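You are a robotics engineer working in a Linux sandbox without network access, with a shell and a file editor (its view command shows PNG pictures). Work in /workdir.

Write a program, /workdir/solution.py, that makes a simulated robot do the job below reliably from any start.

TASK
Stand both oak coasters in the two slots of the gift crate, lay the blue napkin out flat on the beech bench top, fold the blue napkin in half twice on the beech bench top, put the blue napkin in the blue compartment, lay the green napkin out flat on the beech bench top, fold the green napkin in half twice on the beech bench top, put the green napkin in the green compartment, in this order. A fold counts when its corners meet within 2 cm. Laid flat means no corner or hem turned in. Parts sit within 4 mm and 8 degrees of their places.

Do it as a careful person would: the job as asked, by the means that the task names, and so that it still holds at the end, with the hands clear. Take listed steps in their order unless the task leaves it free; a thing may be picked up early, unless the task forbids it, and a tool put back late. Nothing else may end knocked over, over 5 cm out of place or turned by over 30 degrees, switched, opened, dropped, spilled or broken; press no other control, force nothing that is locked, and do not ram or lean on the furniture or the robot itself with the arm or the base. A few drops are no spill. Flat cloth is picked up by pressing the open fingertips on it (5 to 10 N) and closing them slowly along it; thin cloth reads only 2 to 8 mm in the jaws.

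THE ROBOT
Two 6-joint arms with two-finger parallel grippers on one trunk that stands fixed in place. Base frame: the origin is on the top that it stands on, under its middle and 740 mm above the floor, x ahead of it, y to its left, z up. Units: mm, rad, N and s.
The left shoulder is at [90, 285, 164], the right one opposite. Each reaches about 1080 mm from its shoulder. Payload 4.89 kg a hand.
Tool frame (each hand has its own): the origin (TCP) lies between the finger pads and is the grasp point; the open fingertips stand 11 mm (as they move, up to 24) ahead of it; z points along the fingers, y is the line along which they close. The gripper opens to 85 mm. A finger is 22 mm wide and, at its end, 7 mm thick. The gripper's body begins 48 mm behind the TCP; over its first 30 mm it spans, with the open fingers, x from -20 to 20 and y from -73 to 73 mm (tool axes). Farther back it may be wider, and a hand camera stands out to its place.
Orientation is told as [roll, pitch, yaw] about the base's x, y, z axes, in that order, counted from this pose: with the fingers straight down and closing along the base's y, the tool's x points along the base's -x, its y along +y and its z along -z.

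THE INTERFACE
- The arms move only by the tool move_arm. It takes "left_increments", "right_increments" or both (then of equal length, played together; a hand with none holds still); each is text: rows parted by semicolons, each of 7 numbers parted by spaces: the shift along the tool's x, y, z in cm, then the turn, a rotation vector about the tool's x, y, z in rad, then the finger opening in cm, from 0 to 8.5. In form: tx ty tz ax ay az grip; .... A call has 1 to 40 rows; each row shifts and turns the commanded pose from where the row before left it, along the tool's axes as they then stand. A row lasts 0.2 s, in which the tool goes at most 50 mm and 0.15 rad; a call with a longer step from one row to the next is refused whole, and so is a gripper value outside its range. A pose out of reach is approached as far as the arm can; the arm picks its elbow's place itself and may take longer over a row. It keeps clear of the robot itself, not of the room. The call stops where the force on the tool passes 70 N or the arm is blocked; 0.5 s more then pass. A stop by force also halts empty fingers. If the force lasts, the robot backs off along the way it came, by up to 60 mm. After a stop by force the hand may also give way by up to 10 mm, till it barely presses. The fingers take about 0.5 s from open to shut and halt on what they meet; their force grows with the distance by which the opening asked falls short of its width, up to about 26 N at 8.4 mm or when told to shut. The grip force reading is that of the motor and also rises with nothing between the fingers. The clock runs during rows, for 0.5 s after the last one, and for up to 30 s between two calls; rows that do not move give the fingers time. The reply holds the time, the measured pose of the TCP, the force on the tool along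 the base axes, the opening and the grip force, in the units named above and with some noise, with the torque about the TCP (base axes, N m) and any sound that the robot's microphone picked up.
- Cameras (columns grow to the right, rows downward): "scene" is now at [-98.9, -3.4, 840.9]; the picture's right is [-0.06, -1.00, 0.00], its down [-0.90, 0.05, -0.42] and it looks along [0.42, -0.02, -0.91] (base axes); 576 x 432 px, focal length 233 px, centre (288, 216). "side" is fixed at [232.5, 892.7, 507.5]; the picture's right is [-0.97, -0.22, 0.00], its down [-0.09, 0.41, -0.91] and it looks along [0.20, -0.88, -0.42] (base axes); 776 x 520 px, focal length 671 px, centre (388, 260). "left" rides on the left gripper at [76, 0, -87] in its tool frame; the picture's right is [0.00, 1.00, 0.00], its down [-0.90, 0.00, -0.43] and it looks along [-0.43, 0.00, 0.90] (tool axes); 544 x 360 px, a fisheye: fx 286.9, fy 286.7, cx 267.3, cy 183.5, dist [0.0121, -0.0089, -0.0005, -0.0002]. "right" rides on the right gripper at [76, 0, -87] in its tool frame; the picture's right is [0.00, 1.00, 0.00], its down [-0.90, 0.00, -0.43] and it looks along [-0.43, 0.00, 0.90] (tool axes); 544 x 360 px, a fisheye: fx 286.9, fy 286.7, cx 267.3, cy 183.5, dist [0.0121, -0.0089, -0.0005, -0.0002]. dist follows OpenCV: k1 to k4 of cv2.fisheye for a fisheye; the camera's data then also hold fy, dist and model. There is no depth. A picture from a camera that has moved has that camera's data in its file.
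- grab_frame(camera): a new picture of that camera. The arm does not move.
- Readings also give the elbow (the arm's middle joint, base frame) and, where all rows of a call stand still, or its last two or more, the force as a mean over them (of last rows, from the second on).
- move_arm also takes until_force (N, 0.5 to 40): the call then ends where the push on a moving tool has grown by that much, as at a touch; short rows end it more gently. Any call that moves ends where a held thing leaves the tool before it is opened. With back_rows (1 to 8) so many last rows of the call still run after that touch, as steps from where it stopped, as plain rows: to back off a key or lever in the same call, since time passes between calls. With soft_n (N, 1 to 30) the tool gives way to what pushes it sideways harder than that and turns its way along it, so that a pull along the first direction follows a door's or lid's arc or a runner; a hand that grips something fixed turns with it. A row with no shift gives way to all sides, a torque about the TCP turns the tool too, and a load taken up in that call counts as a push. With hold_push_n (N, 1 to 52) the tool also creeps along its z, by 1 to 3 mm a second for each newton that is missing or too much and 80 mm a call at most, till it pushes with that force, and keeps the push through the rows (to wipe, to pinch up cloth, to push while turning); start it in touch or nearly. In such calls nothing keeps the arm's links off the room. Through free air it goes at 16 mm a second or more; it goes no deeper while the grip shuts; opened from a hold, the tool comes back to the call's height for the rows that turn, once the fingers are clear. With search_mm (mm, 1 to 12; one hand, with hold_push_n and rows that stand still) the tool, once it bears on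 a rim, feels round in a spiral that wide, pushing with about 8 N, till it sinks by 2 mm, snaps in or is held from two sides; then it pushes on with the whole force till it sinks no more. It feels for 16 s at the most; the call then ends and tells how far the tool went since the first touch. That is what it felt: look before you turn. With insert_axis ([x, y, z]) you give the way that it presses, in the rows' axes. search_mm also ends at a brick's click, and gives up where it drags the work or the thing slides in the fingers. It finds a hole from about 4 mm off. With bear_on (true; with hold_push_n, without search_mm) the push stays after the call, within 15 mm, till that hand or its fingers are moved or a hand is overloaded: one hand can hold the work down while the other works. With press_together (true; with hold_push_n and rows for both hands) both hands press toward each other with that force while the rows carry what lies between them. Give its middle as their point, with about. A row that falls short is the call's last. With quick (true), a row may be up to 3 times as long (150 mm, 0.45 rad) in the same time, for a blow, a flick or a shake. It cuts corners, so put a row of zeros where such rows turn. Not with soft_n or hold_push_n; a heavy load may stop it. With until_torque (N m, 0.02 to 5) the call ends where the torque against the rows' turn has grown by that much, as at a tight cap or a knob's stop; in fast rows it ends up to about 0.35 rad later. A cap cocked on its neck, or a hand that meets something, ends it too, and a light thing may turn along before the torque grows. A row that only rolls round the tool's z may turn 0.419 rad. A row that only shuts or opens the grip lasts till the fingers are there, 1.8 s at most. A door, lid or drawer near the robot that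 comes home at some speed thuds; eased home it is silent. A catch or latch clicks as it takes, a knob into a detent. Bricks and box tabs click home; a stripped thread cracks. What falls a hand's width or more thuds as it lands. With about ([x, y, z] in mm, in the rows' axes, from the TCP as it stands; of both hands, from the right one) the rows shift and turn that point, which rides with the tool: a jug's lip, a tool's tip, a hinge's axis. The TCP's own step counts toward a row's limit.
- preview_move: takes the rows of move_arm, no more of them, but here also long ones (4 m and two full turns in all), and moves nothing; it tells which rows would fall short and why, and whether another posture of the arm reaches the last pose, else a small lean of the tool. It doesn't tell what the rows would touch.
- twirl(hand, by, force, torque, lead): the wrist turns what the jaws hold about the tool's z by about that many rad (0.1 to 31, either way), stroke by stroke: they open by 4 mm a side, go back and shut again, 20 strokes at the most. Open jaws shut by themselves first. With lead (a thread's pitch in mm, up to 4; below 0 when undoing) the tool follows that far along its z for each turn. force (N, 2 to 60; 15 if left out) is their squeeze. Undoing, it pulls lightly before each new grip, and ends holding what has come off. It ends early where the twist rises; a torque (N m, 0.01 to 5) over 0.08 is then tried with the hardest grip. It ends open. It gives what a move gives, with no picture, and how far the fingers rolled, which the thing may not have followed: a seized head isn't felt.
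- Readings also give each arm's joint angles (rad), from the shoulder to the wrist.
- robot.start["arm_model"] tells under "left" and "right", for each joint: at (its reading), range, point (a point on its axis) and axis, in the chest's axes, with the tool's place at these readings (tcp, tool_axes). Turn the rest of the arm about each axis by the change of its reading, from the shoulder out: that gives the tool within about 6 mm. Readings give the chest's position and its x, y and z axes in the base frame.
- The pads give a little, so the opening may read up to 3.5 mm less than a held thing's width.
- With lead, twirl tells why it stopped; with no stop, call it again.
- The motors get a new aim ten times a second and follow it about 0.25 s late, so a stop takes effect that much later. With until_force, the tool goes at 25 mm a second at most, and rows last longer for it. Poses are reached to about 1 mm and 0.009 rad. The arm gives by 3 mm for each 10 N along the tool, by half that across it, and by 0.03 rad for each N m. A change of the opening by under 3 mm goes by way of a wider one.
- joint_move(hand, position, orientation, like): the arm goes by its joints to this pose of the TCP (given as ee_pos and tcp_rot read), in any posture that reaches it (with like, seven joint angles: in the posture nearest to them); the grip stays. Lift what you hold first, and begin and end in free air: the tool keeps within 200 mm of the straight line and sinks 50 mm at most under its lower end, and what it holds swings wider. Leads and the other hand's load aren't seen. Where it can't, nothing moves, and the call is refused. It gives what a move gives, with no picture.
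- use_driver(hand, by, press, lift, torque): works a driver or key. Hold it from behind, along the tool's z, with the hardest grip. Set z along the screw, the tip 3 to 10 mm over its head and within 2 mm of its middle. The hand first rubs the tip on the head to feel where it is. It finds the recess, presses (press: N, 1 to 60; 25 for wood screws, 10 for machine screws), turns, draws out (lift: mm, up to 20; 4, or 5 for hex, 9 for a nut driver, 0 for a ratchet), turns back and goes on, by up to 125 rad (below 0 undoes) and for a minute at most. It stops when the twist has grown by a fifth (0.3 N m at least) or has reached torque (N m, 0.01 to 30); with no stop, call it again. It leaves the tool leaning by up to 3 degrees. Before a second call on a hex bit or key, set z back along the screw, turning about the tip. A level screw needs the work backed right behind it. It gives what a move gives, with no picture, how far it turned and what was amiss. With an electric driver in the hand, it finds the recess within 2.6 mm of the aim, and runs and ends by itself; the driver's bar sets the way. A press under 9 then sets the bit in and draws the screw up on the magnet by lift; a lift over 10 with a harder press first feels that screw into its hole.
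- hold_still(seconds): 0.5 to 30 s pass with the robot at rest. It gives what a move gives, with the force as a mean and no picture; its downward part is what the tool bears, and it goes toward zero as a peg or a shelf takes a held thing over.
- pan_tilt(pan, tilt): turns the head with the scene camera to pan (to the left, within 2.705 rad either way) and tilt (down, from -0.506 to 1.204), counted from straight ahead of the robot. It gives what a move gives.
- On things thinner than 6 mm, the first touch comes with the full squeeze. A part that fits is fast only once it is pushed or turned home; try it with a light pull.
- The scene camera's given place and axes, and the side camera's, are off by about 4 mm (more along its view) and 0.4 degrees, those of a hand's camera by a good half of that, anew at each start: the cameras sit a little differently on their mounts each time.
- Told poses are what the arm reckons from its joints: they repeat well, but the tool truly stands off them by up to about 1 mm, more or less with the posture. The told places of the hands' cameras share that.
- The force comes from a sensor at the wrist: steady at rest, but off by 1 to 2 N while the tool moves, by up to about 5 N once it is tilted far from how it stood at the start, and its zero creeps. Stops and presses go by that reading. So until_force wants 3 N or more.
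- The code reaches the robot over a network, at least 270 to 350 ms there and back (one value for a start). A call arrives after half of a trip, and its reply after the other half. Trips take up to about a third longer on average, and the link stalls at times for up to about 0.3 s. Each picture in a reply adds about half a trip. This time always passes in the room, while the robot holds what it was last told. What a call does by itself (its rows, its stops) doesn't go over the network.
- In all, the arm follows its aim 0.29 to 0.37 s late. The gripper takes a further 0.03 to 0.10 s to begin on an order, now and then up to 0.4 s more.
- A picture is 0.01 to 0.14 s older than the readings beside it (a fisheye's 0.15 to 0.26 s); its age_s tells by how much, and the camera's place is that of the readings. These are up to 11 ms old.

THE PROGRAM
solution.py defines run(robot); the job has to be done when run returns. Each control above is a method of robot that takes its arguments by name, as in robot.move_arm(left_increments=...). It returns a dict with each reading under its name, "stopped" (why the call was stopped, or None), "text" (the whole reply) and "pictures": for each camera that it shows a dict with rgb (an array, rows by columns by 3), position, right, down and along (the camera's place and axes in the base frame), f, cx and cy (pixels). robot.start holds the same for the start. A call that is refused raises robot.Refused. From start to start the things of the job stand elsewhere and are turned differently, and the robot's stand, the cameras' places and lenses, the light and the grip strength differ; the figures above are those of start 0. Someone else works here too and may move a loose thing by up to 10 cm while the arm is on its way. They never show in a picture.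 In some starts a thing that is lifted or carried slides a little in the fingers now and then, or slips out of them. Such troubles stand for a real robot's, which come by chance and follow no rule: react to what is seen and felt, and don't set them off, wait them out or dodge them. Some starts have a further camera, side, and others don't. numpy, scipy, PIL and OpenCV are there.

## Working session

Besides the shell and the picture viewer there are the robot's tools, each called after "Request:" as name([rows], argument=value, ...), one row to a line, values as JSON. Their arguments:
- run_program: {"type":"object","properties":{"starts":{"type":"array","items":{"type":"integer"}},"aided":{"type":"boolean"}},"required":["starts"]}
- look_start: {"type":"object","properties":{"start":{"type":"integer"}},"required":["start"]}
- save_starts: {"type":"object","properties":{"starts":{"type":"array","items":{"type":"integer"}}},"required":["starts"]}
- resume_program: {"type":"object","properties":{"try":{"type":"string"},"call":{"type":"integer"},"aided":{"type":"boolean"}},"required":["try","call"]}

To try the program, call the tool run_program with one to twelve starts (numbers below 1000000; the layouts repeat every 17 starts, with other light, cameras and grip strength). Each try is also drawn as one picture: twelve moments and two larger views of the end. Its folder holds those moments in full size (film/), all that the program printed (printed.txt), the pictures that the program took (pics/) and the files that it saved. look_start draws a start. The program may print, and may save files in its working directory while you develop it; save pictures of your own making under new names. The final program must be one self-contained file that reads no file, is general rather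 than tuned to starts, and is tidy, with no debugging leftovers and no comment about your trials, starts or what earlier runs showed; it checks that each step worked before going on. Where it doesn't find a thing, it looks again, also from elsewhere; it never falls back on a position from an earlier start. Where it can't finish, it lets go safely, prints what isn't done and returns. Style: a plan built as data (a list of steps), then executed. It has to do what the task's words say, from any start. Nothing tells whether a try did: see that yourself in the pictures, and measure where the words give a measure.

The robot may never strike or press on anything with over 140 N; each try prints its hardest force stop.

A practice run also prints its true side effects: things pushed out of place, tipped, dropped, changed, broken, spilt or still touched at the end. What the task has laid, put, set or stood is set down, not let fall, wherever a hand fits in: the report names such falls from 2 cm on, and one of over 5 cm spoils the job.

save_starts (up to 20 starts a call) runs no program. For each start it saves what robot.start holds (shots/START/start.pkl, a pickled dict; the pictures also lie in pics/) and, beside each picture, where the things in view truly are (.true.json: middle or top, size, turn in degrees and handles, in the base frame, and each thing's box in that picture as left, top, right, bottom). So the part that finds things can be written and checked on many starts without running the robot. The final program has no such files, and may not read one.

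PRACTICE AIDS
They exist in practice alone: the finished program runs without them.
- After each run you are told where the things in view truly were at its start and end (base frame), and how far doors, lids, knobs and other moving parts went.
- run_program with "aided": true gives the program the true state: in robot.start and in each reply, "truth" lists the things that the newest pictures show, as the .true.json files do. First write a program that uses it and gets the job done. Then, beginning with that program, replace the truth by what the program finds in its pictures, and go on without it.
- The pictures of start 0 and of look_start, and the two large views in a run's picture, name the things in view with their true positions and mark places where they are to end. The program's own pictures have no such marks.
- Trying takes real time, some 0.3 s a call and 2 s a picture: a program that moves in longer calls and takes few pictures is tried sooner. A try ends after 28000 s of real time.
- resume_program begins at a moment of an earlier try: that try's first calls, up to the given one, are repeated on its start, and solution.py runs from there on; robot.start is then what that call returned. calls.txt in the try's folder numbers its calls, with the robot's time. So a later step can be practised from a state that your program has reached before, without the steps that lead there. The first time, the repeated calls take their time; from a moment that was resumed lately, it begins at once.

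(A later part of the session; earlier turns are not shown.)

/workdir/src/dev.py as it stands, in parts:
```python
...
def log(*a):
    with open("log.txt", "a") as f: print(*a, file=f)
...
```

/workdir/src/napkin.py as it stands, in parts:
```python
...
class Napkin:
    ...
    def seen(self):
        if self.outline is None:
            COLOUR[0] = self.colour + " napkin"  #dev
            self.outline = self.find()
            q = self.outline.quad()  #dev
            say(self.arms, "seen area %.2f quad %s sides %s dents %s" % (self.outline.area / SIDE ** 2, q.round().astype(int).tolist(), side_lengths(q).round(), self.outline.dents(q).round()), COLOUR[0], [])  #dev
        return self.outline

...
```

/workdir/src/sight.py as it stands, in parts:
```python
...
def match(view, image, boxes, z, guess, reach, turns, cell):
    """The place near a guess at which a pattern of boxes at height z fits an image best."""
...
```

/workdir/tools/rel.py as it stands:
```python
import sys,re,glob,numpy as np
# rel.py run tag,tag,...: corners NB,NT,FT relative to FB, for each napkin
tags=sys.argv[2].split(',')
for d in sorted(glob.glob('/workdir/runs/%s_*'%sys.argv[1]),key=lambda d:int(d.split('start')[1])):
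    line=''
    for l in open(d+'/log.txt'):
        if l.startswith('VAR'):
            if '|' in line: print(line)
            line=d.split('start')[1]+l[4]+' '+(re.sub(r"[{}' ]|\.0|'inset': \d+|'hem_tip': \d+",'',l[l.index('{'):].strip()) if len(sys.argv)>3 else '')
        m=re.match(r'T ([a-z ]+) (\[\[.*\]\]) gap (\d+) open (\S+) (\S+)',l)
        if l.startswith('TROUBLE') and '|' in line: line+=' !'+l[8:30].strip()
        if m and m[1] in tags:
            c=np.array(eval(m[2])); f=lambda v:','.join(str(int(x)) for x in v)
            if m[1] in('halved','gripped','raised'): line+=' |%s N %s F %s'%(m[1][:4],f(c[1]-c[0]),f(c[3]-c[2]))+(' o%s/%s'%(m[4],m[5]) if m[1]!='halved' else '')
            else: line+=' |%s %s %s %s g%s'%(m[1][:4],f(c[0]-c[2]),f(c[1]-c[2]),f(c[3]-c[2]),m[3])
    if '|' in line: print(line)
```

View /workdir/view/a.png

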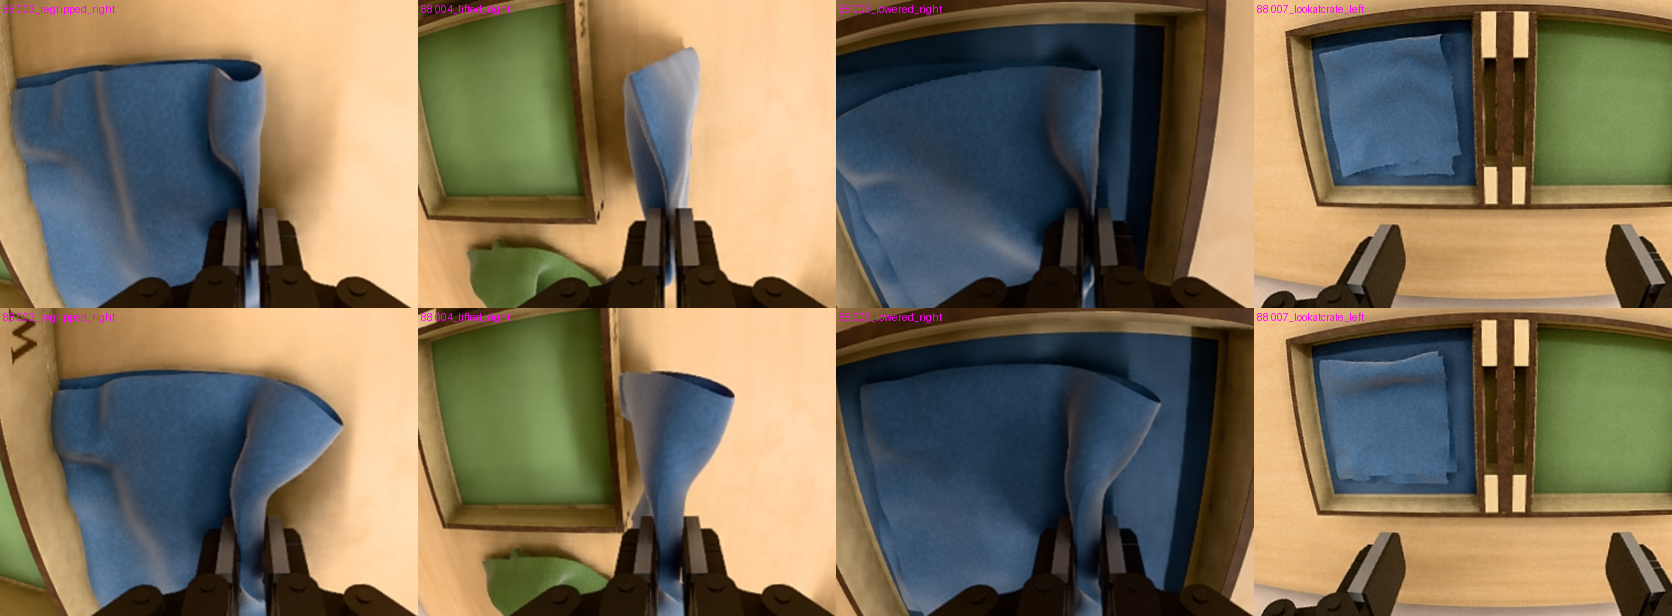

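```bash
cd /workdir
grep -h -n -i -E "open|press" exp/e19.py exp/e21.py exp/e22.py exp/e26.py | cut -c1-230 | head -24; python3 tools/rel.py 042 gripped,raised v | cut -c1-150; for r in 02{1,2,3,4,5,6}; do grep -h -m1 -E "^(VAR|\{)" runs/${r}_*/log.txt | cut -c1-200 | head -12; done
```

```text
1:def fold2(nap, opening, press_r, press_l, zl, together=False):
4:    def at(hand, z, gap=opening): return fingers_at(grips[hand], 0, z, gap)
6:    arms.move({"right": at("right", 8), "left": at("left", 8 if press_l else zl)}, step=5, until_force=8)
7:    gaps = list(np.linspace(opening, 0, 11)) + [0, 0]
8:    def close(hands, press):
9:        rows = {h: pressing_rows([at(h, arms.aim[h].fingertips()[2], g) for g in [opening] * (6 if press else 1) + gaps]) for h in hands}
10:        arms.play(rows, **(dict(hold_push_n=press) if press else {}))
11:    if together: close(HANDS, press_r)
13:        close(["right"], press_r); say(arms, "half", COLOUR[0]); shot(arms, "f-half", ["left"])
14:        close(["left"], press_l)
17:    hang = 125 - opening / 2
27:    v = [dict(opening=70, press_r=6, press_l=0, zl=7), dict(opening=70, press_r=6, press_l=0, zl=7), dict(opening=70, press_r=6, press_l=0, zl=7)][(run_no() - 19) % 3]
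1:def trial(nap, quad, opening, press, depth, sl=0.15, sr=0.15, rows=10):
7:    def at(hand, z, gap=opening): return fingers_at(grips[hand], 0, z, gap)
12:    def rows_for(gaps): return {h: pressing_rows([at(h, arms.aim[h].fingertips()[2], g) for g in gaps]) for h in HANDS}
13:    arms.play(rows_for([opening] * 10), hold_push_n=press)
15:    arms.play(rows_for(list(np.linspace(opening, 0, rows)) + [0, 0]), hold_push_n=press)
17:    log("op %d press %.1f depth %d splay %.2f rows %d" % (opening, press, depth, sl, rows), "z0", z0, "z1", [round(arms.aim[h].fingertips()[2], 1) for h in HANDS], "open", [arms.opening(h) for h in HANDS], "moved", [(c1 - c0)[i
19:    arms.play(rows_for([0] * 2 + list(np.linspace(0, opening + 4, rows)) + [opening + 4]), hold_push_n=press)
1:def fold2(nap, opening, press, depth=22, off=3.0, lean=0.4, rows=12):
7:    def at(hand, z, gap=opening): return fingers_at(grips[hand], 0, z, gap)
10:    def tell(tag): log(tag, true_corners(arms)[order].round().astype(int).tolist(), [arms.opening(h) for h in HANDS])
14:    gaps = [opening] * 8 + list(np.linspace(opening, 0, rows)) + [0, 0]
15:    arms.play({h: pressing_rows([at(h, arms.aim[h].fingertips()[2], g) for g in gaps]) for h in HANDS}, hold_push_n=press)
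84b inset:26 |grip N 1,7,1 F 0,24,-10 o1.9/2.9 |rais N 47,53,47 F -1,24,-10 o1.9/2.9
84g inset:26,flap:19,sweep:85,open3:80 |grip N 11,-4,1 F -29,-24,21 o1.9/2.4 |rais N 17,42,35 F -29,-24,21 o1.9/2.4
85b hem_tip:40,open2:32,flap:8 |grip N 14,4,0 F -3,4,2 o1.9/2.5 |rais N 11,20,19 F -3,5,2 o1.9/2.5
85g hem_tip:40,open2:40,flap:5,hover:0,open3:80 |grip N 12,3,1 F -2,0,1 o8.7/5.6 |rais N 5,6,16 F -1,0,2 o8.7/2.8
86b inset:26,flap:19,sweep:85,across:0 |grip N 11,23,0 F 11,2,0 o3.1/2.7 |rais N 6,23,11 F 11,2,1 o2.7/2.7
86g inset:26,open3:44,across:0,spot:[12,12] |grip N 5,-3,1 F -50,-33,10 o2.0/3.1 |rais N 22,18,21 F -50,-33,9 o2.0/3.1
88b inset:26,open3:40,spot:[12,12] |grip N -4,4,2 F -2,5,0 o2.9/3.2 |rais N 24,25,38 F -2,6,0 o2.2/3.2
90b inset:26,flap:19,sweep:85,open3:80 |grip N -14,-19,-9 F -26,5,0 o3.7/3.3 |rais N -13,-21,-18 F -25,5,0 o3.7/1.9
90g inset:26 |grip N 3,7,1 F 44,49,1 o2.2/1.9 |rais N 69,76,45 F 45,51,1 o2.2/1.5
91b hem_tip:40,open2:40,flap:5,hover:0,open3:80 |grip N -4,6,2 F -10,30,0 o2.9/2.3 |rais N -3,9,0 F -11,29,0 o2.9/2.3
92b inset:26,open3:44,across:0,spot:[12,12] |grip N -9,1,5 F -17,33,0 o2.2/3.6 |rais N 55,53,43 F -18,32,0 o2.2/2.2
92g inset:26,flap:19,sweep:85,across:0 |grip N 0,-2,2 F -1,0,14 o3.6/3.2 |rais N -2,0,3 F -1,-1,14 o3.6/2.9
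93b hem_tip:40,open2:32,flap:8,open3:44,across:0,spot:[12,12] |grip N 23,-15,-10 F 9,37,0 o6.7/2.4 |rais N 69,34,37 F 19,36,-1 o1.9/2.4
93g hem_tip:40,open2:40,flap:5,hover:0,across:0 |grip N 2,-1,1 F -3,3,0 o2.9/4.0 |rais N 9,17,17 F -3,3,0 o2.9/3.5
94b inset:26,flap:19,sweep:85,spot:[8,22] |grip N 8,-4,6 F 0,-1,4 o8.9/2.4 |rais N -1,1,21 F -1,-1,4 o8.9/2.4
94g inset:26,open3:40,spot:[12,12] |grip N 11,1,1 F -25,-19,23 o2.7/2.7 |rais N 4,3,14 F -25,-18,23 o2.7/2.7
95b hem_tip:40,open2:40,flap:5,hover:0,spot:[8,22] |grip N -6,5,3 F 33,51,0 o2.0/3.1 |rais N 19,11,19 F 34,59,-2 o2.0/3.1
95g hem_tip:40,open2:32,flap:8,open3:40,spot:[12,12] |grip N 6,-2,1 F -2,-5,6 o2.0/3.1 |rais N 22,48,42 F -1,-5,7 o2.0/3.1
{'opening': 70, 'press': 2.5}
{'opening': 70, 'press': 2.5}
{'opening': 60, 'press': 2.5, 'off': 7.0}
{'opening': 60, 'press': 2.5, 'off': 7.0}
{}
```

```bash
cd /workdir; grep -n "def turn_over\|def fold_again\|def fold_under\|def double" -A34 src_old/napkin_041.py | grep -v "^--" | cut -c1-190 | head -64; python3 - <<'EOF'
import re,glob,numpy as np
for d in sorted(glob.glob('/workdir/runs/041_*')):
    line=d[-2:]
    for l in open(d+'/log.txt'):
        if l.startswith('VAR'): line+=' '+re.sub(r"[{}' ]|\.0|'(bite|scoop|toward|inset|hem_tip|ear_lean)': [\d.]+,?",'',l[l.index('{'):].strip())
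        m=re.match(r'T ([a-z ]+) (\[\[.*\]\]) gap (\d+) open (\S+) (\S+)',l)
        if m and m[1] not in('flat','regripped','carried','stowed'):
            c=np.array(eval(m[2])); f=lambda v:','.join(str(int(x)) for x in v)
            line+=' |%s N %s F %s'%(m[1][:4],f(c[1]-c[0]),f(c[3]-c[2]))+(' o%s'%(m[4]) if float(m[4])<12 else '')
    print(line)
EOF
```

```text
517:    def fold_again(self):
518-        _, _, corner, other = facing(self.take_in_hand().quad(), heading(0))
519-        width, opening = length(corner - other), VAR["open2"]
520-        grips = self.end_grips(corner, left_of(unit(other - corner)), width, VAR["flap"] + opening / 2)
521-        log("near corner", corner, "width %.0f" % width)  #dev
522-        self.pinch(grips, opening=opening, press=VAR["press2"], level=2.0, slide=1.0)
523-        tell(self.arms, "gripped", ["left"])  #dev
524-        self.moves.lay_free_half(grips, 185.0)
525-        self.moves.close_fold(self.end_grips(*self.free_end(185.0), width, VAR["flap"] + opening))
526-
527-    def is_halved(self):
528-        outline = self.seen()
529-        corners = facing(outline.quad(), heading(-np.pi / 2))
530-        excess = side_lengths(corners) - np.tile([SIDE, SIDE / 2 - 2], 2)
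531-        return excess.min() > -10 and excess.max() < 11 and outline.dents(corners).max() < 12
532-
533-    def is_quartered(self):
534-        outline = self.seen()
535-        corners = outline.quad()
536-        excess = side_lengths(corners) - SIDE / 2
537-        return excess.min() > -8 and excess.max() < 10 and outline.dents(corners).max() < 10
538-
539-    # putting it away
540-
541-    def stow(self):
542-        """Takes the folded napkin by the middle of its last fold and lays it into its compartment."""
543-        arms, hand, home, bite = self.arms, self.side, self.bench.compartment(self.colour), VAR["bite"]
544-        right, left, _, _ = facing(self.take_in_hand().quad(), heading(0))
545-        inward, way, opening = left_of(unit(left - right)), heading(home.yaw), bite + 12
546-        yaw = -OUTWARD[hand] * np.pi / 2
547-        grip = Grip((left + right) / 2 + (bite - opening / 2) * inward + VAR["toward"] * unit(left - right), inward, bearing(-inward) + yaw)
548-        end = Grip(home.at([64 - bite, VAR["toward"]]), way, home.yaw + yaw)
549-        arms.route({OTHER[hand]: parked(OTHER[hand])})
550-        self.pinch({hand: grip}, opening=opening, press=VAR["press3"], level=-1.0, clear=25.0, slide=1.0, lean=VAR["scoop"])
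551-        tell(arms, "regripped", [hand])  #dev
72  |halv N -1,4,5 F -4,-2,1 |grip N -3,2,2 F -4,-2,1 o8.4 |rais N -4,4,3 F -4,-3,1 o8.4 |hang N -3,4,3 F 12,33,18 o8.4 |half N -4,5,3 F 26,42,1 o8.4 |land N -3,6,0 F 32,39,0 o8.4 |quar N -12,7,0 F 31,38,0
73 offset:8,side:16,bite:38,scoop:0.1 |halv N -8,-8,0 F -3,2,0 |grip N -11,-9,0 F -4,3,-1 o9.0 |rais N -9,-7,-6 F -4,3,-1 o2.9 |hang N -9,-6,-7 F 16,16,12 o2.6 |half N -9,-7,-7 F 14,18,0 o2.9 |land N -9,-6,-6 F 15,18,0 o2.9 |quar N 1,-8,-7 F 17,16,0
74 open2:52,bite:24,scoop:0.2 |halv N -1,0,2 F -2,2,1 |grip N -2,1,1 F -2,1,1 o8.1 |rais N 7,11,12 F -2,2,0 o7.8 |hang N 16,12,14 F 27,48,24 o7.8 |half N 14,17,21 F 40,51,-2 o7.8 |land N -16,10,0 F 40,51,0 o2.5 |quar N -19,11,0 F 47,46,0
75 bite:32,toward:15,scoop:05 |halv N 2,9,3 F 0,9,38 |grip N 2,9,3 F 0,12,30 o5.1 |rais N 3,8,8 F -1,-5,4 o4.5 |hang N -2,10,10 F 12,29,16 o4.5 |half N -1,10,9 F 21,37,3 o4.5 |land N 2,10,3 F 31,32,1 o4.5 |quar N -27,12,2 F 31,30,-2
76 offset:8,side:16 |halv N 4,2,4 F 5,-2,1 |grip N 7,4,3 F 6,-3,1 o8.7 |rais N 26,43,56 F 6,-2,1 o8.7 |hang N 37,89,68 F -5,68,25 o8.7 |half N 30,77,55 F 29,95,-4 o8.7 |land N 75,47,-42 F 38,92,-6 o1.9 |quar N 40,45,-34 F 30,100,-5
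77 open2:52,bite:38,scoop:0.1 |halv N 4,3,5 F 6,3,1 |grip N 9,-1,2 F 6,3,1 o8.2 |rais N 6,15,26 F 5,4,1 o8.2 |hang N 0,18,33 F 21,48,8 o8.2 |half N -3,22,35 F 23,57,0 o8.2 |land N -28,30,0 F 37,54,0 o8.2 |quar N -63,44,2 F 44,46,0
78 bite:24,scoop:0.2 |halv N 4,6,-5 F 11,2,4 |grip N 14,5,-4 F 11,1,4 o5.9 |rais N 12,3,5 F 12,3,4 o2.5 |hang N 12,2,4 F 12,17,-4 o2.5 |half N 12,3,5 F 7,32,-13 o2.5 |land N 12,1,-1 F 11,32,-12 o2.5 |quar N 9,7,-10 F 15,31,-5
79 hem_tip:40,offset:8,side:16,bite:32,toward:15,scoop:05 |halv N -10,2,0 F -6,5,9 |grip N -3,1,1 F -6,6,8 o4.0 |rais N -2,1,2 F -6,5,9 o2.9 |hang N -2,1,2 F 4,19,16 o2.9 |half N -4,2,3 F 24,31,0 o2.9 |land N -1,2,1 F 24,31,0 o2.9 |quar N -12,4,0 F 25,31,0
80 inset:30,open2:52 |halv N 4,-9,6 F 0,3,3 |grip N 8,-7,0 F -1,3,3 o2.8 |rais N 1,-2,14 F -1,3,3 o2.8 |hang N 0,-2,15 F 7,2,3 o2.8 |half N 0,-1,15 F 12,9,0 o2.8 |land N 9,-3,2 F 12,10,0 o2.8 |quar N -2,2,2 F 12,9,0
81 hem_tip:40,ear_lean:04,bite:38,scoop:0.1 |halv N -3,-1,3 F -2,5,4 |grip N -1,-2,1 F -1,4,3 o2.8 |rais N -5,-1,5 F -1,4,3 o2.8 |hang N -6,-1,6 F 9,17,13 o2.8 |half N -6,0,6 F 20,29,-1 o2.8 |land N -3,-1,4 F 20,29,0 o2.8 |quar N -13,3,0 F 20,29,0
82 ear_lean:04,offset:8,side:16,bite:24,scoop:0.2 |halv N -2,-13,0 F -5,1,0 |grip N 0,-12,0 F -5,0,1 o8.8 |rais N 21,2,15 F -4,-1,1 o8.8 |hang N 3,10,40 F 33,37,19 o8.8 |half N 4,13,42 F 26,62,1 o8.8 |land N -56,40,-11 F 53,44,-3 o8.8 |quar N -80,46,-11 F 40,45,9
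83 hem_tip:28,open2:52,bite:32,toward:15,scoop:05 |halv N 5,0,10 F 3,3,1 |grip N 15,7,0 F 3,3,1 o2.3 |rais N 0,7,18 F 0,4,1 o2.3 |hang N 1,6,18 F 8,27,6 o2.3 |half N 0,6,18 F 26,32,0 o2.3 |land N 7,8,6 F 27,31,0 o2.3 |quar N -4,6,1 F 31,28,0
```

```bash
cd /workdir; cat tools/flat.py | head -30; for r in 040 041 042; do echo == $r; python3 tools/flat.py $r | cut -c1-235; done
```

```text
import sys,re,glob,numpy as np
# flat.py run: the rounds of laying out, a line a napkin
for d in sorted(glob.glob('/workdir/runs/%s_*'%sys.argv[1]),key=lambda d:int(d.split('start')[1])):
    line='';on=False
    for l in open(d+'/log.txt'):
        if l.startswith('VAR'):
            if line: print(line)
            line=d.split('start')[1]+l[4]; on=True
        if l.startswith('T flat'): on=False
        if not on: continue
        if l.startswith('seen'):
            m=re.search(r'dents \[(.*?)\].*TRUE (.*)',l); t=eval(m[2])
            if t: line+=' o%d d%d z%d'%(t[0][1]*100,max(float(x) for x in m[1].split()),max(c[2] for c in t[0][0]))
        elif l.startswith('tip'): line+=' SHAKE'
        elif l.startswith('hems [('): line+=' HEM'
        elif l.startswith(('SMOOTH','STROKE','DONE')): line+=' '+l[:6].strip()
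        elif l.startswith('TROUBLE'): line+=' !'+l[8:28].strip()
    print(line)
== 040
56b o23 d20 z9 SHAKE o68 d11 z29 HEM o94 d5 z15 SMOOTH o97 d4 z7 DONE n o50 d4 z2 SHAKE o28 d15 z5 !row 1 steps farther o28 d15 z5 !row 1 steps farther
56g o28 d22 z23 SHAKE o53 d43 z16 HEM o67 d24 z4 HEM o90 d8 z20 SMOOTH !stopped in row 15 (r o96 d10 z24 HEM !the pinch did not ca o96 d9 z28 HEM o93 d11 z2 SMOOTH o95 d10 z1 o49 d14 z2 SHAKE o25 d19 z6 !row 1 steps farther o25 d20 z6 
57b o23 d20 z9 SHAKE o61 d11 z6 HEM o94 d3 z10 SMOOTH o97 d3 z7 DONE n o49 d7 z4 SHAKE o28 d18 z6 o27 d11 z7
57g o18 d18 z27 SHAKE o67 d20 z30 HEM o69 d6 z17 HEM o94 d7 z2 SMOOTH o96 d9 z2 HEM o94 d5 z1 SMOOTH o96 d9 z1 SHAKE o62 d8 z13
58b o23 d19 z9 SHAKE o79 d25 z13 HEM o94 d12 z29 SMOOTH o95 d13 z12 HEM o93 d11 z3 SMOOTH o99 d7 z2 DONE n o50 d7 z6 SHAKE o30 d26 z2 !the pinch did not ca o30 d26 z2
58g o39 d28 z11 SHAKE o72 d14 z10 HEM o90 d18 z12 SMOOTH o97 d19 z11 HEM o98 d19 z11 SMOOTH o97 d19 z11 HEM o94 d19 z11 SMOOTH o98 d17 z11 o51 d10 z13 SHAKE o27 d9 z4 o28 d5 z6
59b o23 d20 z9 SHAKE o76 d28 z15 HEM o93 d6 z25 SMOOTH o96 d7 z4 DONE n o50 d6 z4 SHAKE o24 d10 z1 !row 1 steps farther o24 d10 z1 !row 1 steps farther
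59g o17 d30 z41 SHAKE o67 d13 z8 HEM o92 d11 z8 SMOOTH o96 d8 z7 DONE n o49 d13 z10 SHAKE o26 d17 z6 o27 d9 z7 !the left hand lost i
60b o23 d21 z9 SHAKE o76 d19 z21 HEM o93 d16 z2 SMOOTH o95 d15 z2 HEM o96 d10 z2 SMOOTH o95 d7 z2 DONE n o48 d8 z6 SHAKE o28 d26 z6 !row 1 steps farther o28 d26 z6 !row 1 steps farther
60g o31 d14 z10 SHAKE o71 d20 z15 HEM o93 d30 z20 SMOOTH o95 d30 z20 HEM o96 d30 z29 SMOOTH o96 d31 z26 HEM o86 d25 z21 SMOOTH o88 d29 z21
61b o23 d22 z9 SHAKE o67 d5 z4 HEM o95 d9 z14 SMOOTH o98 d5 z10 DONE n o49 d5 z13 SHAKE o28 d16 z4 !row 1 steps farther o28 d16 z5 !row 1 steps farther
61g o22 d19 z52 SHAKE o63 d117 z22 HEM o87 d22 z21 SMOOTH o94 d23 z15 HEM o92 d21 z23 SMOOTH o97 d17 z22 HEM o95 d20 z22 SMOOTH o97 d20 z24 o50 d4 z3 SHAKE o28 d14 z11 o27 d5 z14 !row 1 steps farther
62b o23 d20 z9 SHAKE o51 d22 z2 HEM o100 d3 z7 SMOOTH o98 d2 z4 DONE n o50 d4 z3 !the right hand lost o43 d32 z3 SHAKE
62g o28 d33 z4 SHAKE o55 d142 z11 HEM o95 d16 z14 SMOOTH o97 d15 z9 HEM o96 d14 z9 SMOOTH o98 d13 z9 HEM o92 d14 z9 SMOOTH o98 d13 z9 o51 d5 z6 SHAKE o28 d18 z3 !row 1 steps farther o27 d22 z3 !row 1 steps farther
63b o23 d19 z9 SHAKE o76 d31 z4 HEM o92 d28 z33 SMOOTH o94 d12 z28 HEM o93 d4 z15 SMOOTH o93 d8 z5 HEM o96 d5 z6 SMOOTH o96 d4 z5 DONE n o50 d5 z5 SHAKE o27 d30 z6 !row 1 steps farther o27 d30 z6 !row 1 steps farther
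63g o20 d21 z40 SHAKE o57 d27 z30 SHAKE o76 d29 z12 HEM o90 d21 z14 SMOOTH o93 d20 z16 HEM !the pinch did not ca o94 d19 z16 HEM o88 d24 z7 SMOOTH o91 d28 z7 o48 d12 z23 SHAKE o28 d27 z8 !row 1 steps farther o28 d34 z9 !row 1 steps far
64b o23 d21 z9 SHAKE o60 d8 z19 HEM o86 d13 z17 SMOOTH o94 d9 z9 HEM !the pinch did not ca o92 d10 z10 HEM o95 d4 z9 SMOOTH o100 d3 z8 DONE n o49 d5 z9 SHAKE o26 d13 z13 !the pinch did not ca o27 d11 z15
64g o24 d30 z29 SHAKE o69 d20 z12 HEM o96 d17 z12 SMOOTH o98 d19 z11 HEM !the right hand lost o86 d19 z11 SMOOTH o94 d19 z11 HEM o89 d18 z11 SMOOTH o88 d20 z11
65b o23 d20 z9 SHAKE o56 d13 z14 HEM o94 d8 z6 SMOOTH o97 d6 z4 DONE n o49 d6 z5 SHAKE o28 d17 z7 o28 d16 z6
65g o21 d28 z30 SHAKE o60 d19 z4 HEM o87 d6 z11 SMOOTH o96 d9 z9 HEM o91 d7 z9 SMOOTH o98 d6 z9 DONE n o50 d7 z9 SHAKE o26 d17 z7 o28 d14 z6
66b o23 d20 z9 SHAKE o75 d5 z2 HEM o96 d5 z5 SMOOTH o99 d3 z3 DONE n o51 d7 z3 SHAKE o28 d10 z6 o26 d11 z3 !row 1 steps farther
66g o20 d24 z51 SHAKE o54 d24 z3 HEM o77 d25 z23 SHAKE o60 d16 z10 SHAKE o52 d20 z29 SHAKE o52 d146 z13 HEM o90 d19 z10 SMOOTH o94 d19 z7 o49 d8 z1 SHAKE o25 d14 z10 o27 d20 z19
67b o23 d21 z9 SHAKE o81 d4 z3 HEM o98 d6 z18 SMOOTH o99 d3 z4 DONE n o51 d3 z8 SHAKE o28 d7 z12 o28 d9 z10
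67g o25 d11 z63 SHAKE o79 d29 z18 HEM o81 d21 z15 SMOOTH !stopped in row 15 (r o90 d20 z15 HEM o88 d20 z15 SMOOTH o94 d17 z11 HEM o93 d16 z12 SMOOTH o95 d16 z11 o49 d11 z5 SHAKE o27 d10 z7 o28 d16 z13 !the left hand lost i
== 041
72b o23 d19 z9 SHAKE o54 d33 z2 HEM o94 d5 z7 SMOOTH o96 d5 z5 DONE n
73b o23 d20 z9 SHAKE o76 d9 z9 HEM o94 d8 z1 SMOOTH o97 d4 z1 DONE n
74b o23 d21 z9 SHAKE o57 d86 z15 HEM o92 d10 z5 SMOOTH o95 d6 z4 HEM o96 d6 z4 SMOOTH o96 d5 z6
75b o23 d20 z9 SHAKE o63 d13 z17 HEM o93 d7 z3 SMOOTH o94 d6 z1 HEM o89 d8 z4 SMOOTH o93 d6 z1 DONE n
76b o23 d20 z9 SHAKE o55 d15 z1 HEM o96 d6 z18 SMOOTH o99 d2 z10 DONE n
77b o23 d20 z9 SHAKE o71 d3 z4 HEM o95 d13 z13 SMOOTH o97 d9 z12 STROKE o99 d4 z13 DONE n
78g o22 d27 z52 SHAKE o63 d4 z10 HEM o94 d13 z11 SMOOTH o95 d15 z6 STROKE o96 d12 z7 o96 d11 z7 o96 d11 z7 HEM o96 d14 z7
79g o28 d33 z4 SHAKE o72 d25 z17 HEM o92 d7 z15 SMOOTH o95 d7 z10 STROKE o95 d4 z10 DONE n
80g o20 d22 z40 SHAKE o62 d32 z2 HEM o87 d9 z5 SMOOTH o93 d5 z4 DONE n
81g o24 d29 z29 SHAKE o84 d21 z13 HEM o78 d4 z11 HEM o85 d7 z6 SMOOTH o97 d4 z5 DONE n
82g o21 d28 z30 SHAKE o61 d13 z3 HEM o93 d8 z4 SMOOTH o98 d5 z4 DONE n
83g o20 d27 z51 SHAKE o63 d7 z8 HEM o84 d5 z2 SMOOTH o87 d9 z2 STROKE !row 1 steps farther o87 d9 z2 STROKE !row 1 steps farther o87 d9 z2 STROKE !row 1 steps farther o87 d9 z2 HEM o94 d6 z6
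== 042
84b o23 d20 z9 SHAKE o73 d31 z32 HEM o94 d14 z2 SMOOTH o97 d11 z1
84g o25 d13 z63 SHAKE o62 d19 z8 HEM o95 d27 z18 SMOOTH o97 d29 z19
85b o23 d19 z9 SHAKE o49 d104 z4 HEM o90 d9 z7 SMOOTH o97 d5 z5 DONE n
85g o19 d24 z42 SHAKE o50 d92 z2 HEM o95 d5 z4 SMOOTH o96 d4 z4 DONE n
86b o23 d22 z9 SHAKE o46 d13 z25 HEM o93 d7 z20 SMOOTH o94 d9 z18
86g o35 d30 z7 SHAKE o68 d33 z14 HEM o91 d33 z12 SMOOTH o96 d35 z12
87b o23 d19 z9 SHAKE o79 d25 z2 HEM o86 d19 z9 SMOOTH o94 d12 z3 SHAKE o62 d154 z16
88b o23 d20 z9 SHAKE o74 d32 z16 HEM o94 d10 z1 SMOOTH o98 d5 z1 DONE n
88g o21 d25 z12 SHAKE o28 d18 z22 SHAKE o42 d18 z5 HEM o44 d12 z3
89b o23 d19 z9 SHAKE o45 d20 z6 HEM o51 d40 z7 HEM !the right hand lost o48 d32 z12 SHAKE o52 d37 z5
90b o23 d21 z9 SHAKE o46 d21 z6 HEM o76 d20 z6 HEM o92 d10 z6
90g o28 d23 z23 SHAKE o35 d17 z4 SHAKE o76 d24 z11 HEM o92 d21 z5
91b o23 d20 z9 SHAKE o62 d37 z3 HEM o89 d15 z3 SMOOTH o92 d10 z3
91g o18 d23 z27 SHAKE o48 d13 z6 HEM o80 d20 z10 SMOOTH o80 d25 z4
92b o23 d19 z9 SHAKE o49 d8 z2 HEM o95 d5 z9 SMOOTH o99 d3 z5 DONE n
92g o39 d31 z11 SHAKE o72 d23 z13 HEM o89 d28 z23 SMOOTH o96 d30 z18 STROKE o97 d7 z13 DONE n
93b o23 d23 z9 SHAKE o42 d35 z15 SHAKE o69 d47 z4 HEM o92 d17 z28
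93g o17 d26 z41 SHAKE o56 d5 z13 HEM o96 d8 z10 SMOOTH o98 d7 z11 DONE n
94b o23 d19 z9 SHAKE o63 d11 z2 HEM o97 d8 z10 SMOOTH o99 d5 z8 DONE n
94g o31 d15 z10 SHAKE o79 d33 z17 HEM o93 d27 z23 SMOOTH o95 d27 z23
95b o23 d20 z9 SHAKE o62 d9 z14 HEM o96 d5 z3 SMOOTH o97 d5 z4 DONE n
95g o22 d18 z52 SHAKE o62 d18 z15 HEM o73 d8 z12 HEM o94 d5 z10
```

```bash
cd /workdir; for d in runs/040_* runs/041_* runs/042_*; do echo -n "${d:5:3}_${d##*start}: "; awk '/^VAR/{printf "%s ", substr($2,1,1); first=1} /^tip/{if(first) printf "%s %s %s %s %s| ", $2,substr($3,1,1),$4,$5,$6; first=0}' $d/log.txt; echo; done | cut -c1-110 | paste - - | cut -c1-200; cat tools/lays.py | head -20
```

```text
040_56: b 1.1 r [ 359.5 -203.8]| g 0.8 l [552. 323.7] yaw| 	040_57: b 1.4 r [ 363.4 -250.9]| g 0.5 l [418.6 249.4] yaw| 
040_58: b 1.3 r [ 357.7 -251.9]| g 0.7 l [359.5 277.5] yaw| 	040_59: b 1.2 r [ 357.2 -352.4]| g 2.6 l [416.8 200.7] yaw| 
040_60: b 1.1 r [ 360.8 -251.5]| g 0.7 l [377.4 275.9] yaw| 	040_61: b 1.2 r [ 358.8 -355.5]| g 0.9 l [411.1 255.7] yaw| 
040_62: b 1.2 r [ 358. -201.4]| g 1.1 l [379.6 329.4] yaw| 	040_63: b 1.1 r [ 360.9 -352.| g 1.4 l [375. 211.] yaw| 
040_64: b 1.5 r [ 359.1 -350.4]| g 0.9 l [371.8 155.8] yaw| 	040_65: b 1.3 r [ 360.4 -250.8]| g 1.0 l [392.1 278.1] yaw| 
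040_66: b 1.2 r [ 359. -200.9]| g 1.0 l [390.1 326.4] yaw| 	040_67: b 1.1 r [ 356.3 -350.7]| g 0.6 l [400.7 184.8] yaw| 
041_72: b 1.3 r [ 358.1 -250.5]| 	041_73: b 1.0 r [ 359.4 -204.4]| 
041_74: b 1.3 r [ 364.5 -254.8]| 	041_75: b 1.3 r [ 358.5 -252.9]| 
041_76: b 1.1 r [ 355.9 -352.7]| 	041_77: b 1.2 r [ 356.6 -250.3]| 
041_78: g 1.2 l [411. 258.9] yaw| 	041_79: g 0.4 l [402.9 307.6] yaw| 
041_80: g 1.2 l [386.3 204.5] yaw| 	041_81: g -0.2 l [399. 143.4] yaw| 
041_82: g 1.6 l [389.9 277.1] yaw| 	041_83: g 0.2 l [407. 325.8] yaw| 
042_84: b 1.0 r [ 367.7 -354.8]| g 0.5 l [408.7 185. ]| 	042_85: b 0.5 r [ 376.7 -270.3]| g 1.4 l [445.1 295.2] yaw| 
042_86: b 1.4 r [ 365.6 -254.2]| g 0.4 l [395.2 308.3] yaw| 	042_87: b 0.3 r [ 376.1 -273.1]| 
042_88: b 1.1 r [ 366.5 -354.| g 0.5 l [529.9 186.9] yaw| 	042_89: b 0.4 r [ 380.4 -269.5]| 
042_90: b 1.4 r [ 368.3 -201.2]| g 0.9 l [542.7 315.7] yaw| 	042_91: b 0.7 r [ 379.3 -272.6]| g -0.5 l [431.6 272. ]| 
042_92: b 1.2 r [ 369.6 -253.3]| g 0.6 l [367.2 276.7] yaw| 	042_93: b 0.5 r [ 377.1 -375.| g 1.8 l [415.7 168.6] yaw| 
042_94: b 1.1 r [ 369.3 -249.6]| g 0.8 l [384. 278.5] yaw| 	042_95: b 0.3 r [ 379.6 -370.8]| g 0.0 l [440.5 261.3] yaw| 
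import sys,glob,json,os,numpy as np,cv2
from PIL import Image, ImageDraw
sys.path.insert(0,'/workdir/src')
from geo import *
# lays.py 'runglob' colour n res size: a row a start with the first n looks at that napkin, each after another act
runs=sorted(sum([glob.glob('/workdir/runs/'+g) for g in sys.argv[1].split(',')],[])); colour=sys.argv[2]; pick=[int(a) for a in sys.argv[3].split(',')]; res=float(sys.argv[4]); size=float(sys.argv[5]); per=int(sys.argv[6])
n=int(size/res); tiles=[]
for d in runs:
    acts=[int(l.split()[-1]) for l in open(d+'/log.txt') if l.startswith('ACT')]+[10**6]
    fs=[(json.load(open(f[:-3]+'json')),f) for f in sorted(glob.glob(d+'/snaps/*_lookat_*.png'))]
    fs=[x for x in fs if colour in x[0]['colour']]; last={}
    for x in fs: last[int(np.searchsorted(acts,x[0]['call']))]=x
    fs=list(last.values())
    for k in pick:
        if k>=len(fs): tiles.append(Image.new('RGB',(n,n))); continue
        j,f=fs[k]; j['rgb']=np.array(Image.open(f).convert('RGB')); v=View(j)
        t=[t for t in j.get('truth') or [] if t['name']==j['colour']]
        mid=np.array(t[0]['centre'][:2]) if t else np.array([230,0]); m=(np.arange(n)-n/2)*res
        im=cv2.remap(v.rgb,v.pixels(grid(mid[0]-m,mid[1]-m),3.0).astype(np.float32),None,cv2.INTER_CUBIC).astype(np.float32)
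        g=np.median(im[n//2-n//8:n//2+n//8,n//2-n//8:n//2+n//8].reshape(-1,3),0).max()
```

```bash
cd /workdir; python3 tools/lays.py '040_start58,040_start60,040_start61,040_start62,040_start64,040_start67,042_start84,042_start86,042_start92,042_start94' green 0,1,3 1.2 330 2; python3 -c "
from PIL import Image; print(Image.open('/workdir/view/a.png').size)"
```

```text
(1650, 1375)
(1650, 1375)
```

View /workdir/view/a.png

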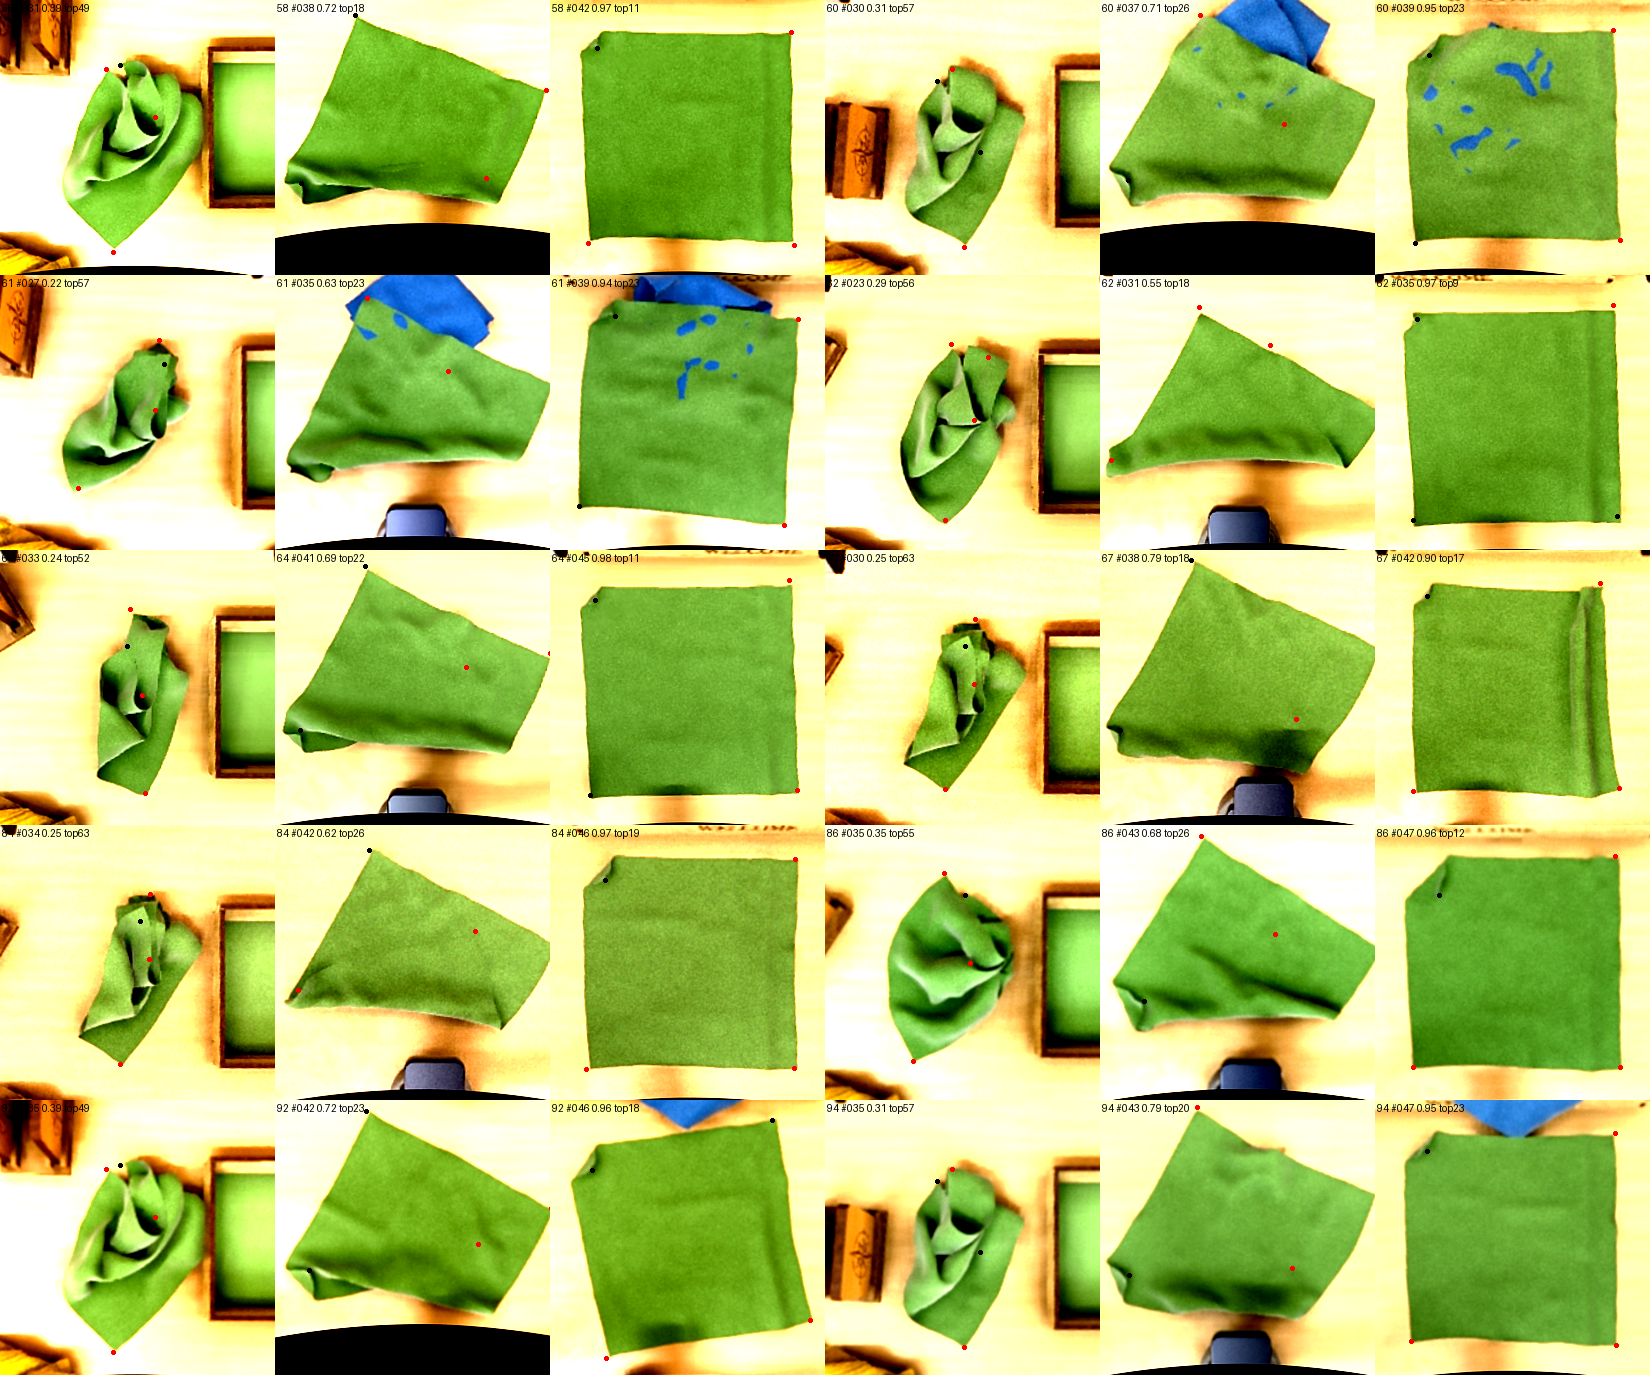

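```bash
cd /workdir; python3 - <<'EOF'
import re,glob,numpy as np
for d in sorted(glob.glob('/workdir/runs/040_*')+glob.glob('/workdir/runs/041_*')):
    L=open(d+'/log.txt').read().split('\n'); out=d[-11:-8]+d[-2:]
    for i,l in enumerate(L):
        if l.startswith('VAR'): col=l[4]; first=True
        if l.startswith('seen'): seen=eval(l.split('TRUE ')[1])
        if l.startswith('tip') and first:
            first=False
            p=np.array([float(x) for x in re.search(r'\[(.*?)\]',l)[1].split()]); yaw=float(l.split()[-1])
            c=np.array(seen[0][0]); k=np.linalg.norm(c[:,:2]-p,axis=1).argmin()
            pin=[x for x in L[i:i+4] if x.startswith('pinched')][0]; c2=np.array(eval(pin.split('TRUE ')[1])[0][0])[k]
            ax=np.array([[-np.sin(yaw),np.cos(yaw)],[np.cos(yaw),np.sin(yaw)]])
            tk=[x for x in L[i:i+8] if x.startswith('take')]
            out+=' | %s corner(along,across,z) %s z%d -> %s z%d open %s len %s'%(col,(ax@(c[k,:2]-p)).round().astype(int),c[k,2],(ax@(c2[:2]-p)).round().astype(int),c2[2],re.search(r' o(\S+)',pin)[1],tk[0].split()[2] if tk else '')
    print(out.replace('corner(along,across,z) ',''))
EOF
```

```text
04056 | b [0 9] z1 -> [ 0 16] z0 open 2.0 len 291 | g [19  3] z1 -> [30  5] z1 open 2.0 len 270
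04057 | b [4 6] z1 -> [ 2 10] z1 open 2.0 len 300 | g [16 40] z8 -> [ 8 40] z13 open 6.5 len 288
04058 | b [-2  7] z1 -> [ 0 13] z1 open 2.0 len 297 | g [-20   0] z1 -> [0 1] z0 open 2.0 len 321
04059 | b [ 2 -8] z1 -> [  0 -16] z1 open 2.4 len 297 | g [ -9 -43] z3 -> [  6 -34] z6 open 7.6 len 276
04060 | b [1 6] z1 -> [ 1 12] z2 open 2.3 len 288 | g [-21  -2] z2 -> [-3 -1] z0 open 2.1 len 315
04061 | b [  1 -11] z1 -> [ -1 -18] z0 open 2.1 len 291 | g [ 7 -3] z1 -> [  9 -19] z0 open 1.8 len 315
04062 | b [-2  7] z1 -> [ 1 11] z1 open 2.0 len 306 | g [15 -3] z1 -> [-2 -7] z7 open 1.6 len 297
04063 | b [-1 -7] z1 -> [  1 -13] z1 open 2.0 len 291 | g [17 -6] z1 -> [ 21 -12] z1 open 1.6 len 309
04064 | b [ 1 -5] z1 -> [ -1 -11] z0 open 1.9 len 291 | g [-17   3] z1 -> [0 3] z1 open 1.9 len 321
04065 | b [1 6] z1 -> [ 7 10] z0 open 2.5 len 291 | g [-16   2] z1 -> [1 6] z13 open 1.9 len 306
04066 | b [-1  6] z1 -> [ 0 12] z0 open 2.0 len 297 | g [ -5 -25] z1 -> [  9 -28] z1 open 2.0 len 276
04067 | b [ 3 -6] z1 -> [  6 -11] z0 open 2.3 len 291 | g [-18   1] z1 -> [2 2] z0 open 2.1 len 324
04172 | b [-2  6] z1 -> [-3 12] z0 open 2.8 len 297
04173 | b [0 9] z1 -> [ 0 15] z0 open 1.9 len 291
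04174 | b [ 5 10] z1 -> [ 1 21] z1 open 2.5 len 276
04175 | b [-1  8] z1 -> [-1 14] z0 open 1.9 len 288
04176 | b [ 4 -8] z1 -> [ -1 -15] z0 open 1.9 len 294
04177 | b [-3  5] z1 -> [-2 11] z0 open 2.0 len 297
04178 | g [ 6 -6] z1 -> [  0 -18] z0 open 1.9 len 312
04179 | g [-13 -40] z1 -> [ -6 -38] z3 open 6.5 len 285
04180 | g [31 -6] z1 -> [19 -8] z1 open 5.2 len 264
04181 | g [-15 -40] z1 -> [-18 -29] z1 open 2.0 len 282
04182 | g [-13   1] z1 -> [1 7] z14 open 2.0 len 315
04183 | g [-20 -31] z1 -> [ -3 -28] z1 open 2.0 len 234
```

```bash
cd /workdir; cat tools/after.py | sed -n 5,9p | cut -c1-200; grep -h -A7 "^T flat" runs/042_start9{2,5}/log.txt | cut -c1-200 | head -8;  grep -h -A7 "^T flat" runs/042_start95/log.txt | cut -c1-200 | head -8; python3 tools/after.py '042_start92,042_start95,042_start91,042_start93,042_start84,042_start94' 'ACT fold napkin' before,after 1.2 6 330 blue
```

```text
# after.py 'runglob' 'ACT text regex' before|after res cols size [colour]: top views of the napkin before/after each such act
runs=sorted(sum([glob.glob('/workdir/runs/'+g) for g in sys.argv[1].split(',')],[])); pat=sys.argv[2]; when=sys.argv[3].split(','); res=float(sys.argv[4]); cols=int(sys.argv[5]); size=float(sys.argv[6
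tiles=[]
for d in runs:
    acts=[(l[4:].split(' napkin t')[0],int(l.split()[-1])) for l in open(d+'/log.txt') if l.startswith('ACT')]+[('end',10**6)]
T flat [[98,-59,5],[106,195,2],[351,-68,2],[354,187,1]] gap 359 open 85.3 83.9
ACT fold napkin t 190.1 call 77
pinched t 201.5 L [125, 65, 25] o1.4 f[1, -1, 0] R [330, 56, 26] o1.4 f[0, -1, 7] TRUE [([[101,-48,5],[102,179,1],[354,176,1],[356,-45,2]],0.87,20.0)]
lifted t 206.5 L [128, 167, 162] o1.4 f[0, 0, 0] R [333, 158, 162] o1.4 f[0, 0, 0] TRUE [([[112,152,22],[99,166,25],[350,164,9],[362,150,39]],0.11,149.0)]
down t 212.5 L [121, -50, 26] o1.4 f[1, -1, 0] R [324, -57, 26] o1.4 f[0, 2, 0] TRUE [([[108,78,1],[95,74,3],[348,82,1],[362,50,1]],0.52,15.0)]
seen area 0.52 quad [[99, -42], [352, -57], [355, 80], [94, 76]] sides [254. 137. 261. 118.] dents [ 4. 11. 11.  5.] t 220.1  TRUE [([[108,78,1],[95,75,2],[348,83,1],[362,51,1]],0.53,13.0)]
T halved [[108,78,1],[95,75,2],[362,51,1],[348,83,1]] gap 268 open 85.3 85.3
ACT fold again napkin t 220.1 call 87
T flat [[104,-55,4],[108,195,1],[349,-70,1],[359,181,2]] gap 358 open 83.6 83.6
ACT fold napkin t 188.4 call 77
pinched t 210.6 L [127, 71, 25] o1.7 f[1, 0, 10] R [331, 60, 26] o1.7 f[2, 0, 7] TRUE [([[105,-44,4],[111,184,1],[364,164,2],[352,-53,1]],0.87,17.0)]
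lifted t 215.4 L [133, 168, 163] o1.7 f[1, -1, 0] R [335, 158, 161] o1.7 f[0, 0, 0] TRUE [([[118,159,22],[110,168,25],[363,163,25],[346,110,41]],0.13,150.0)]
down t 221.5 L [124, -48, 28] o1.7 f[2, 2, 2] R [325, -58, 27] o1.7 f[0, 0, 3] TRUE [([[119,78,1],[108,79,1],[362,59,1],[330,13,1]],0.48,17.0)]
seen area 0.49 quad [[104, -39], [352, -62], [368, 59], [111, 83]] sides [249. 121. 258. 123.] dents [3. 9. 9. 4.] t 229.5  TRUE [([[121,78,1],[111,80,1],[363,54,1],[331,4,1]],0.49,20.0)]
T halved [[121,78,1],[111,80,1],[331,4,1],[363,54,1]] gap 253 open 85.3 85.3
ACT fold again napkin t 229.5 call 87Traceback (most recent call last):
  File "/workdir/tools/after.py", line 33, in <module>
    w=tiles[0].width
      ~~~~~^^^
IndexError: list index out of range
```

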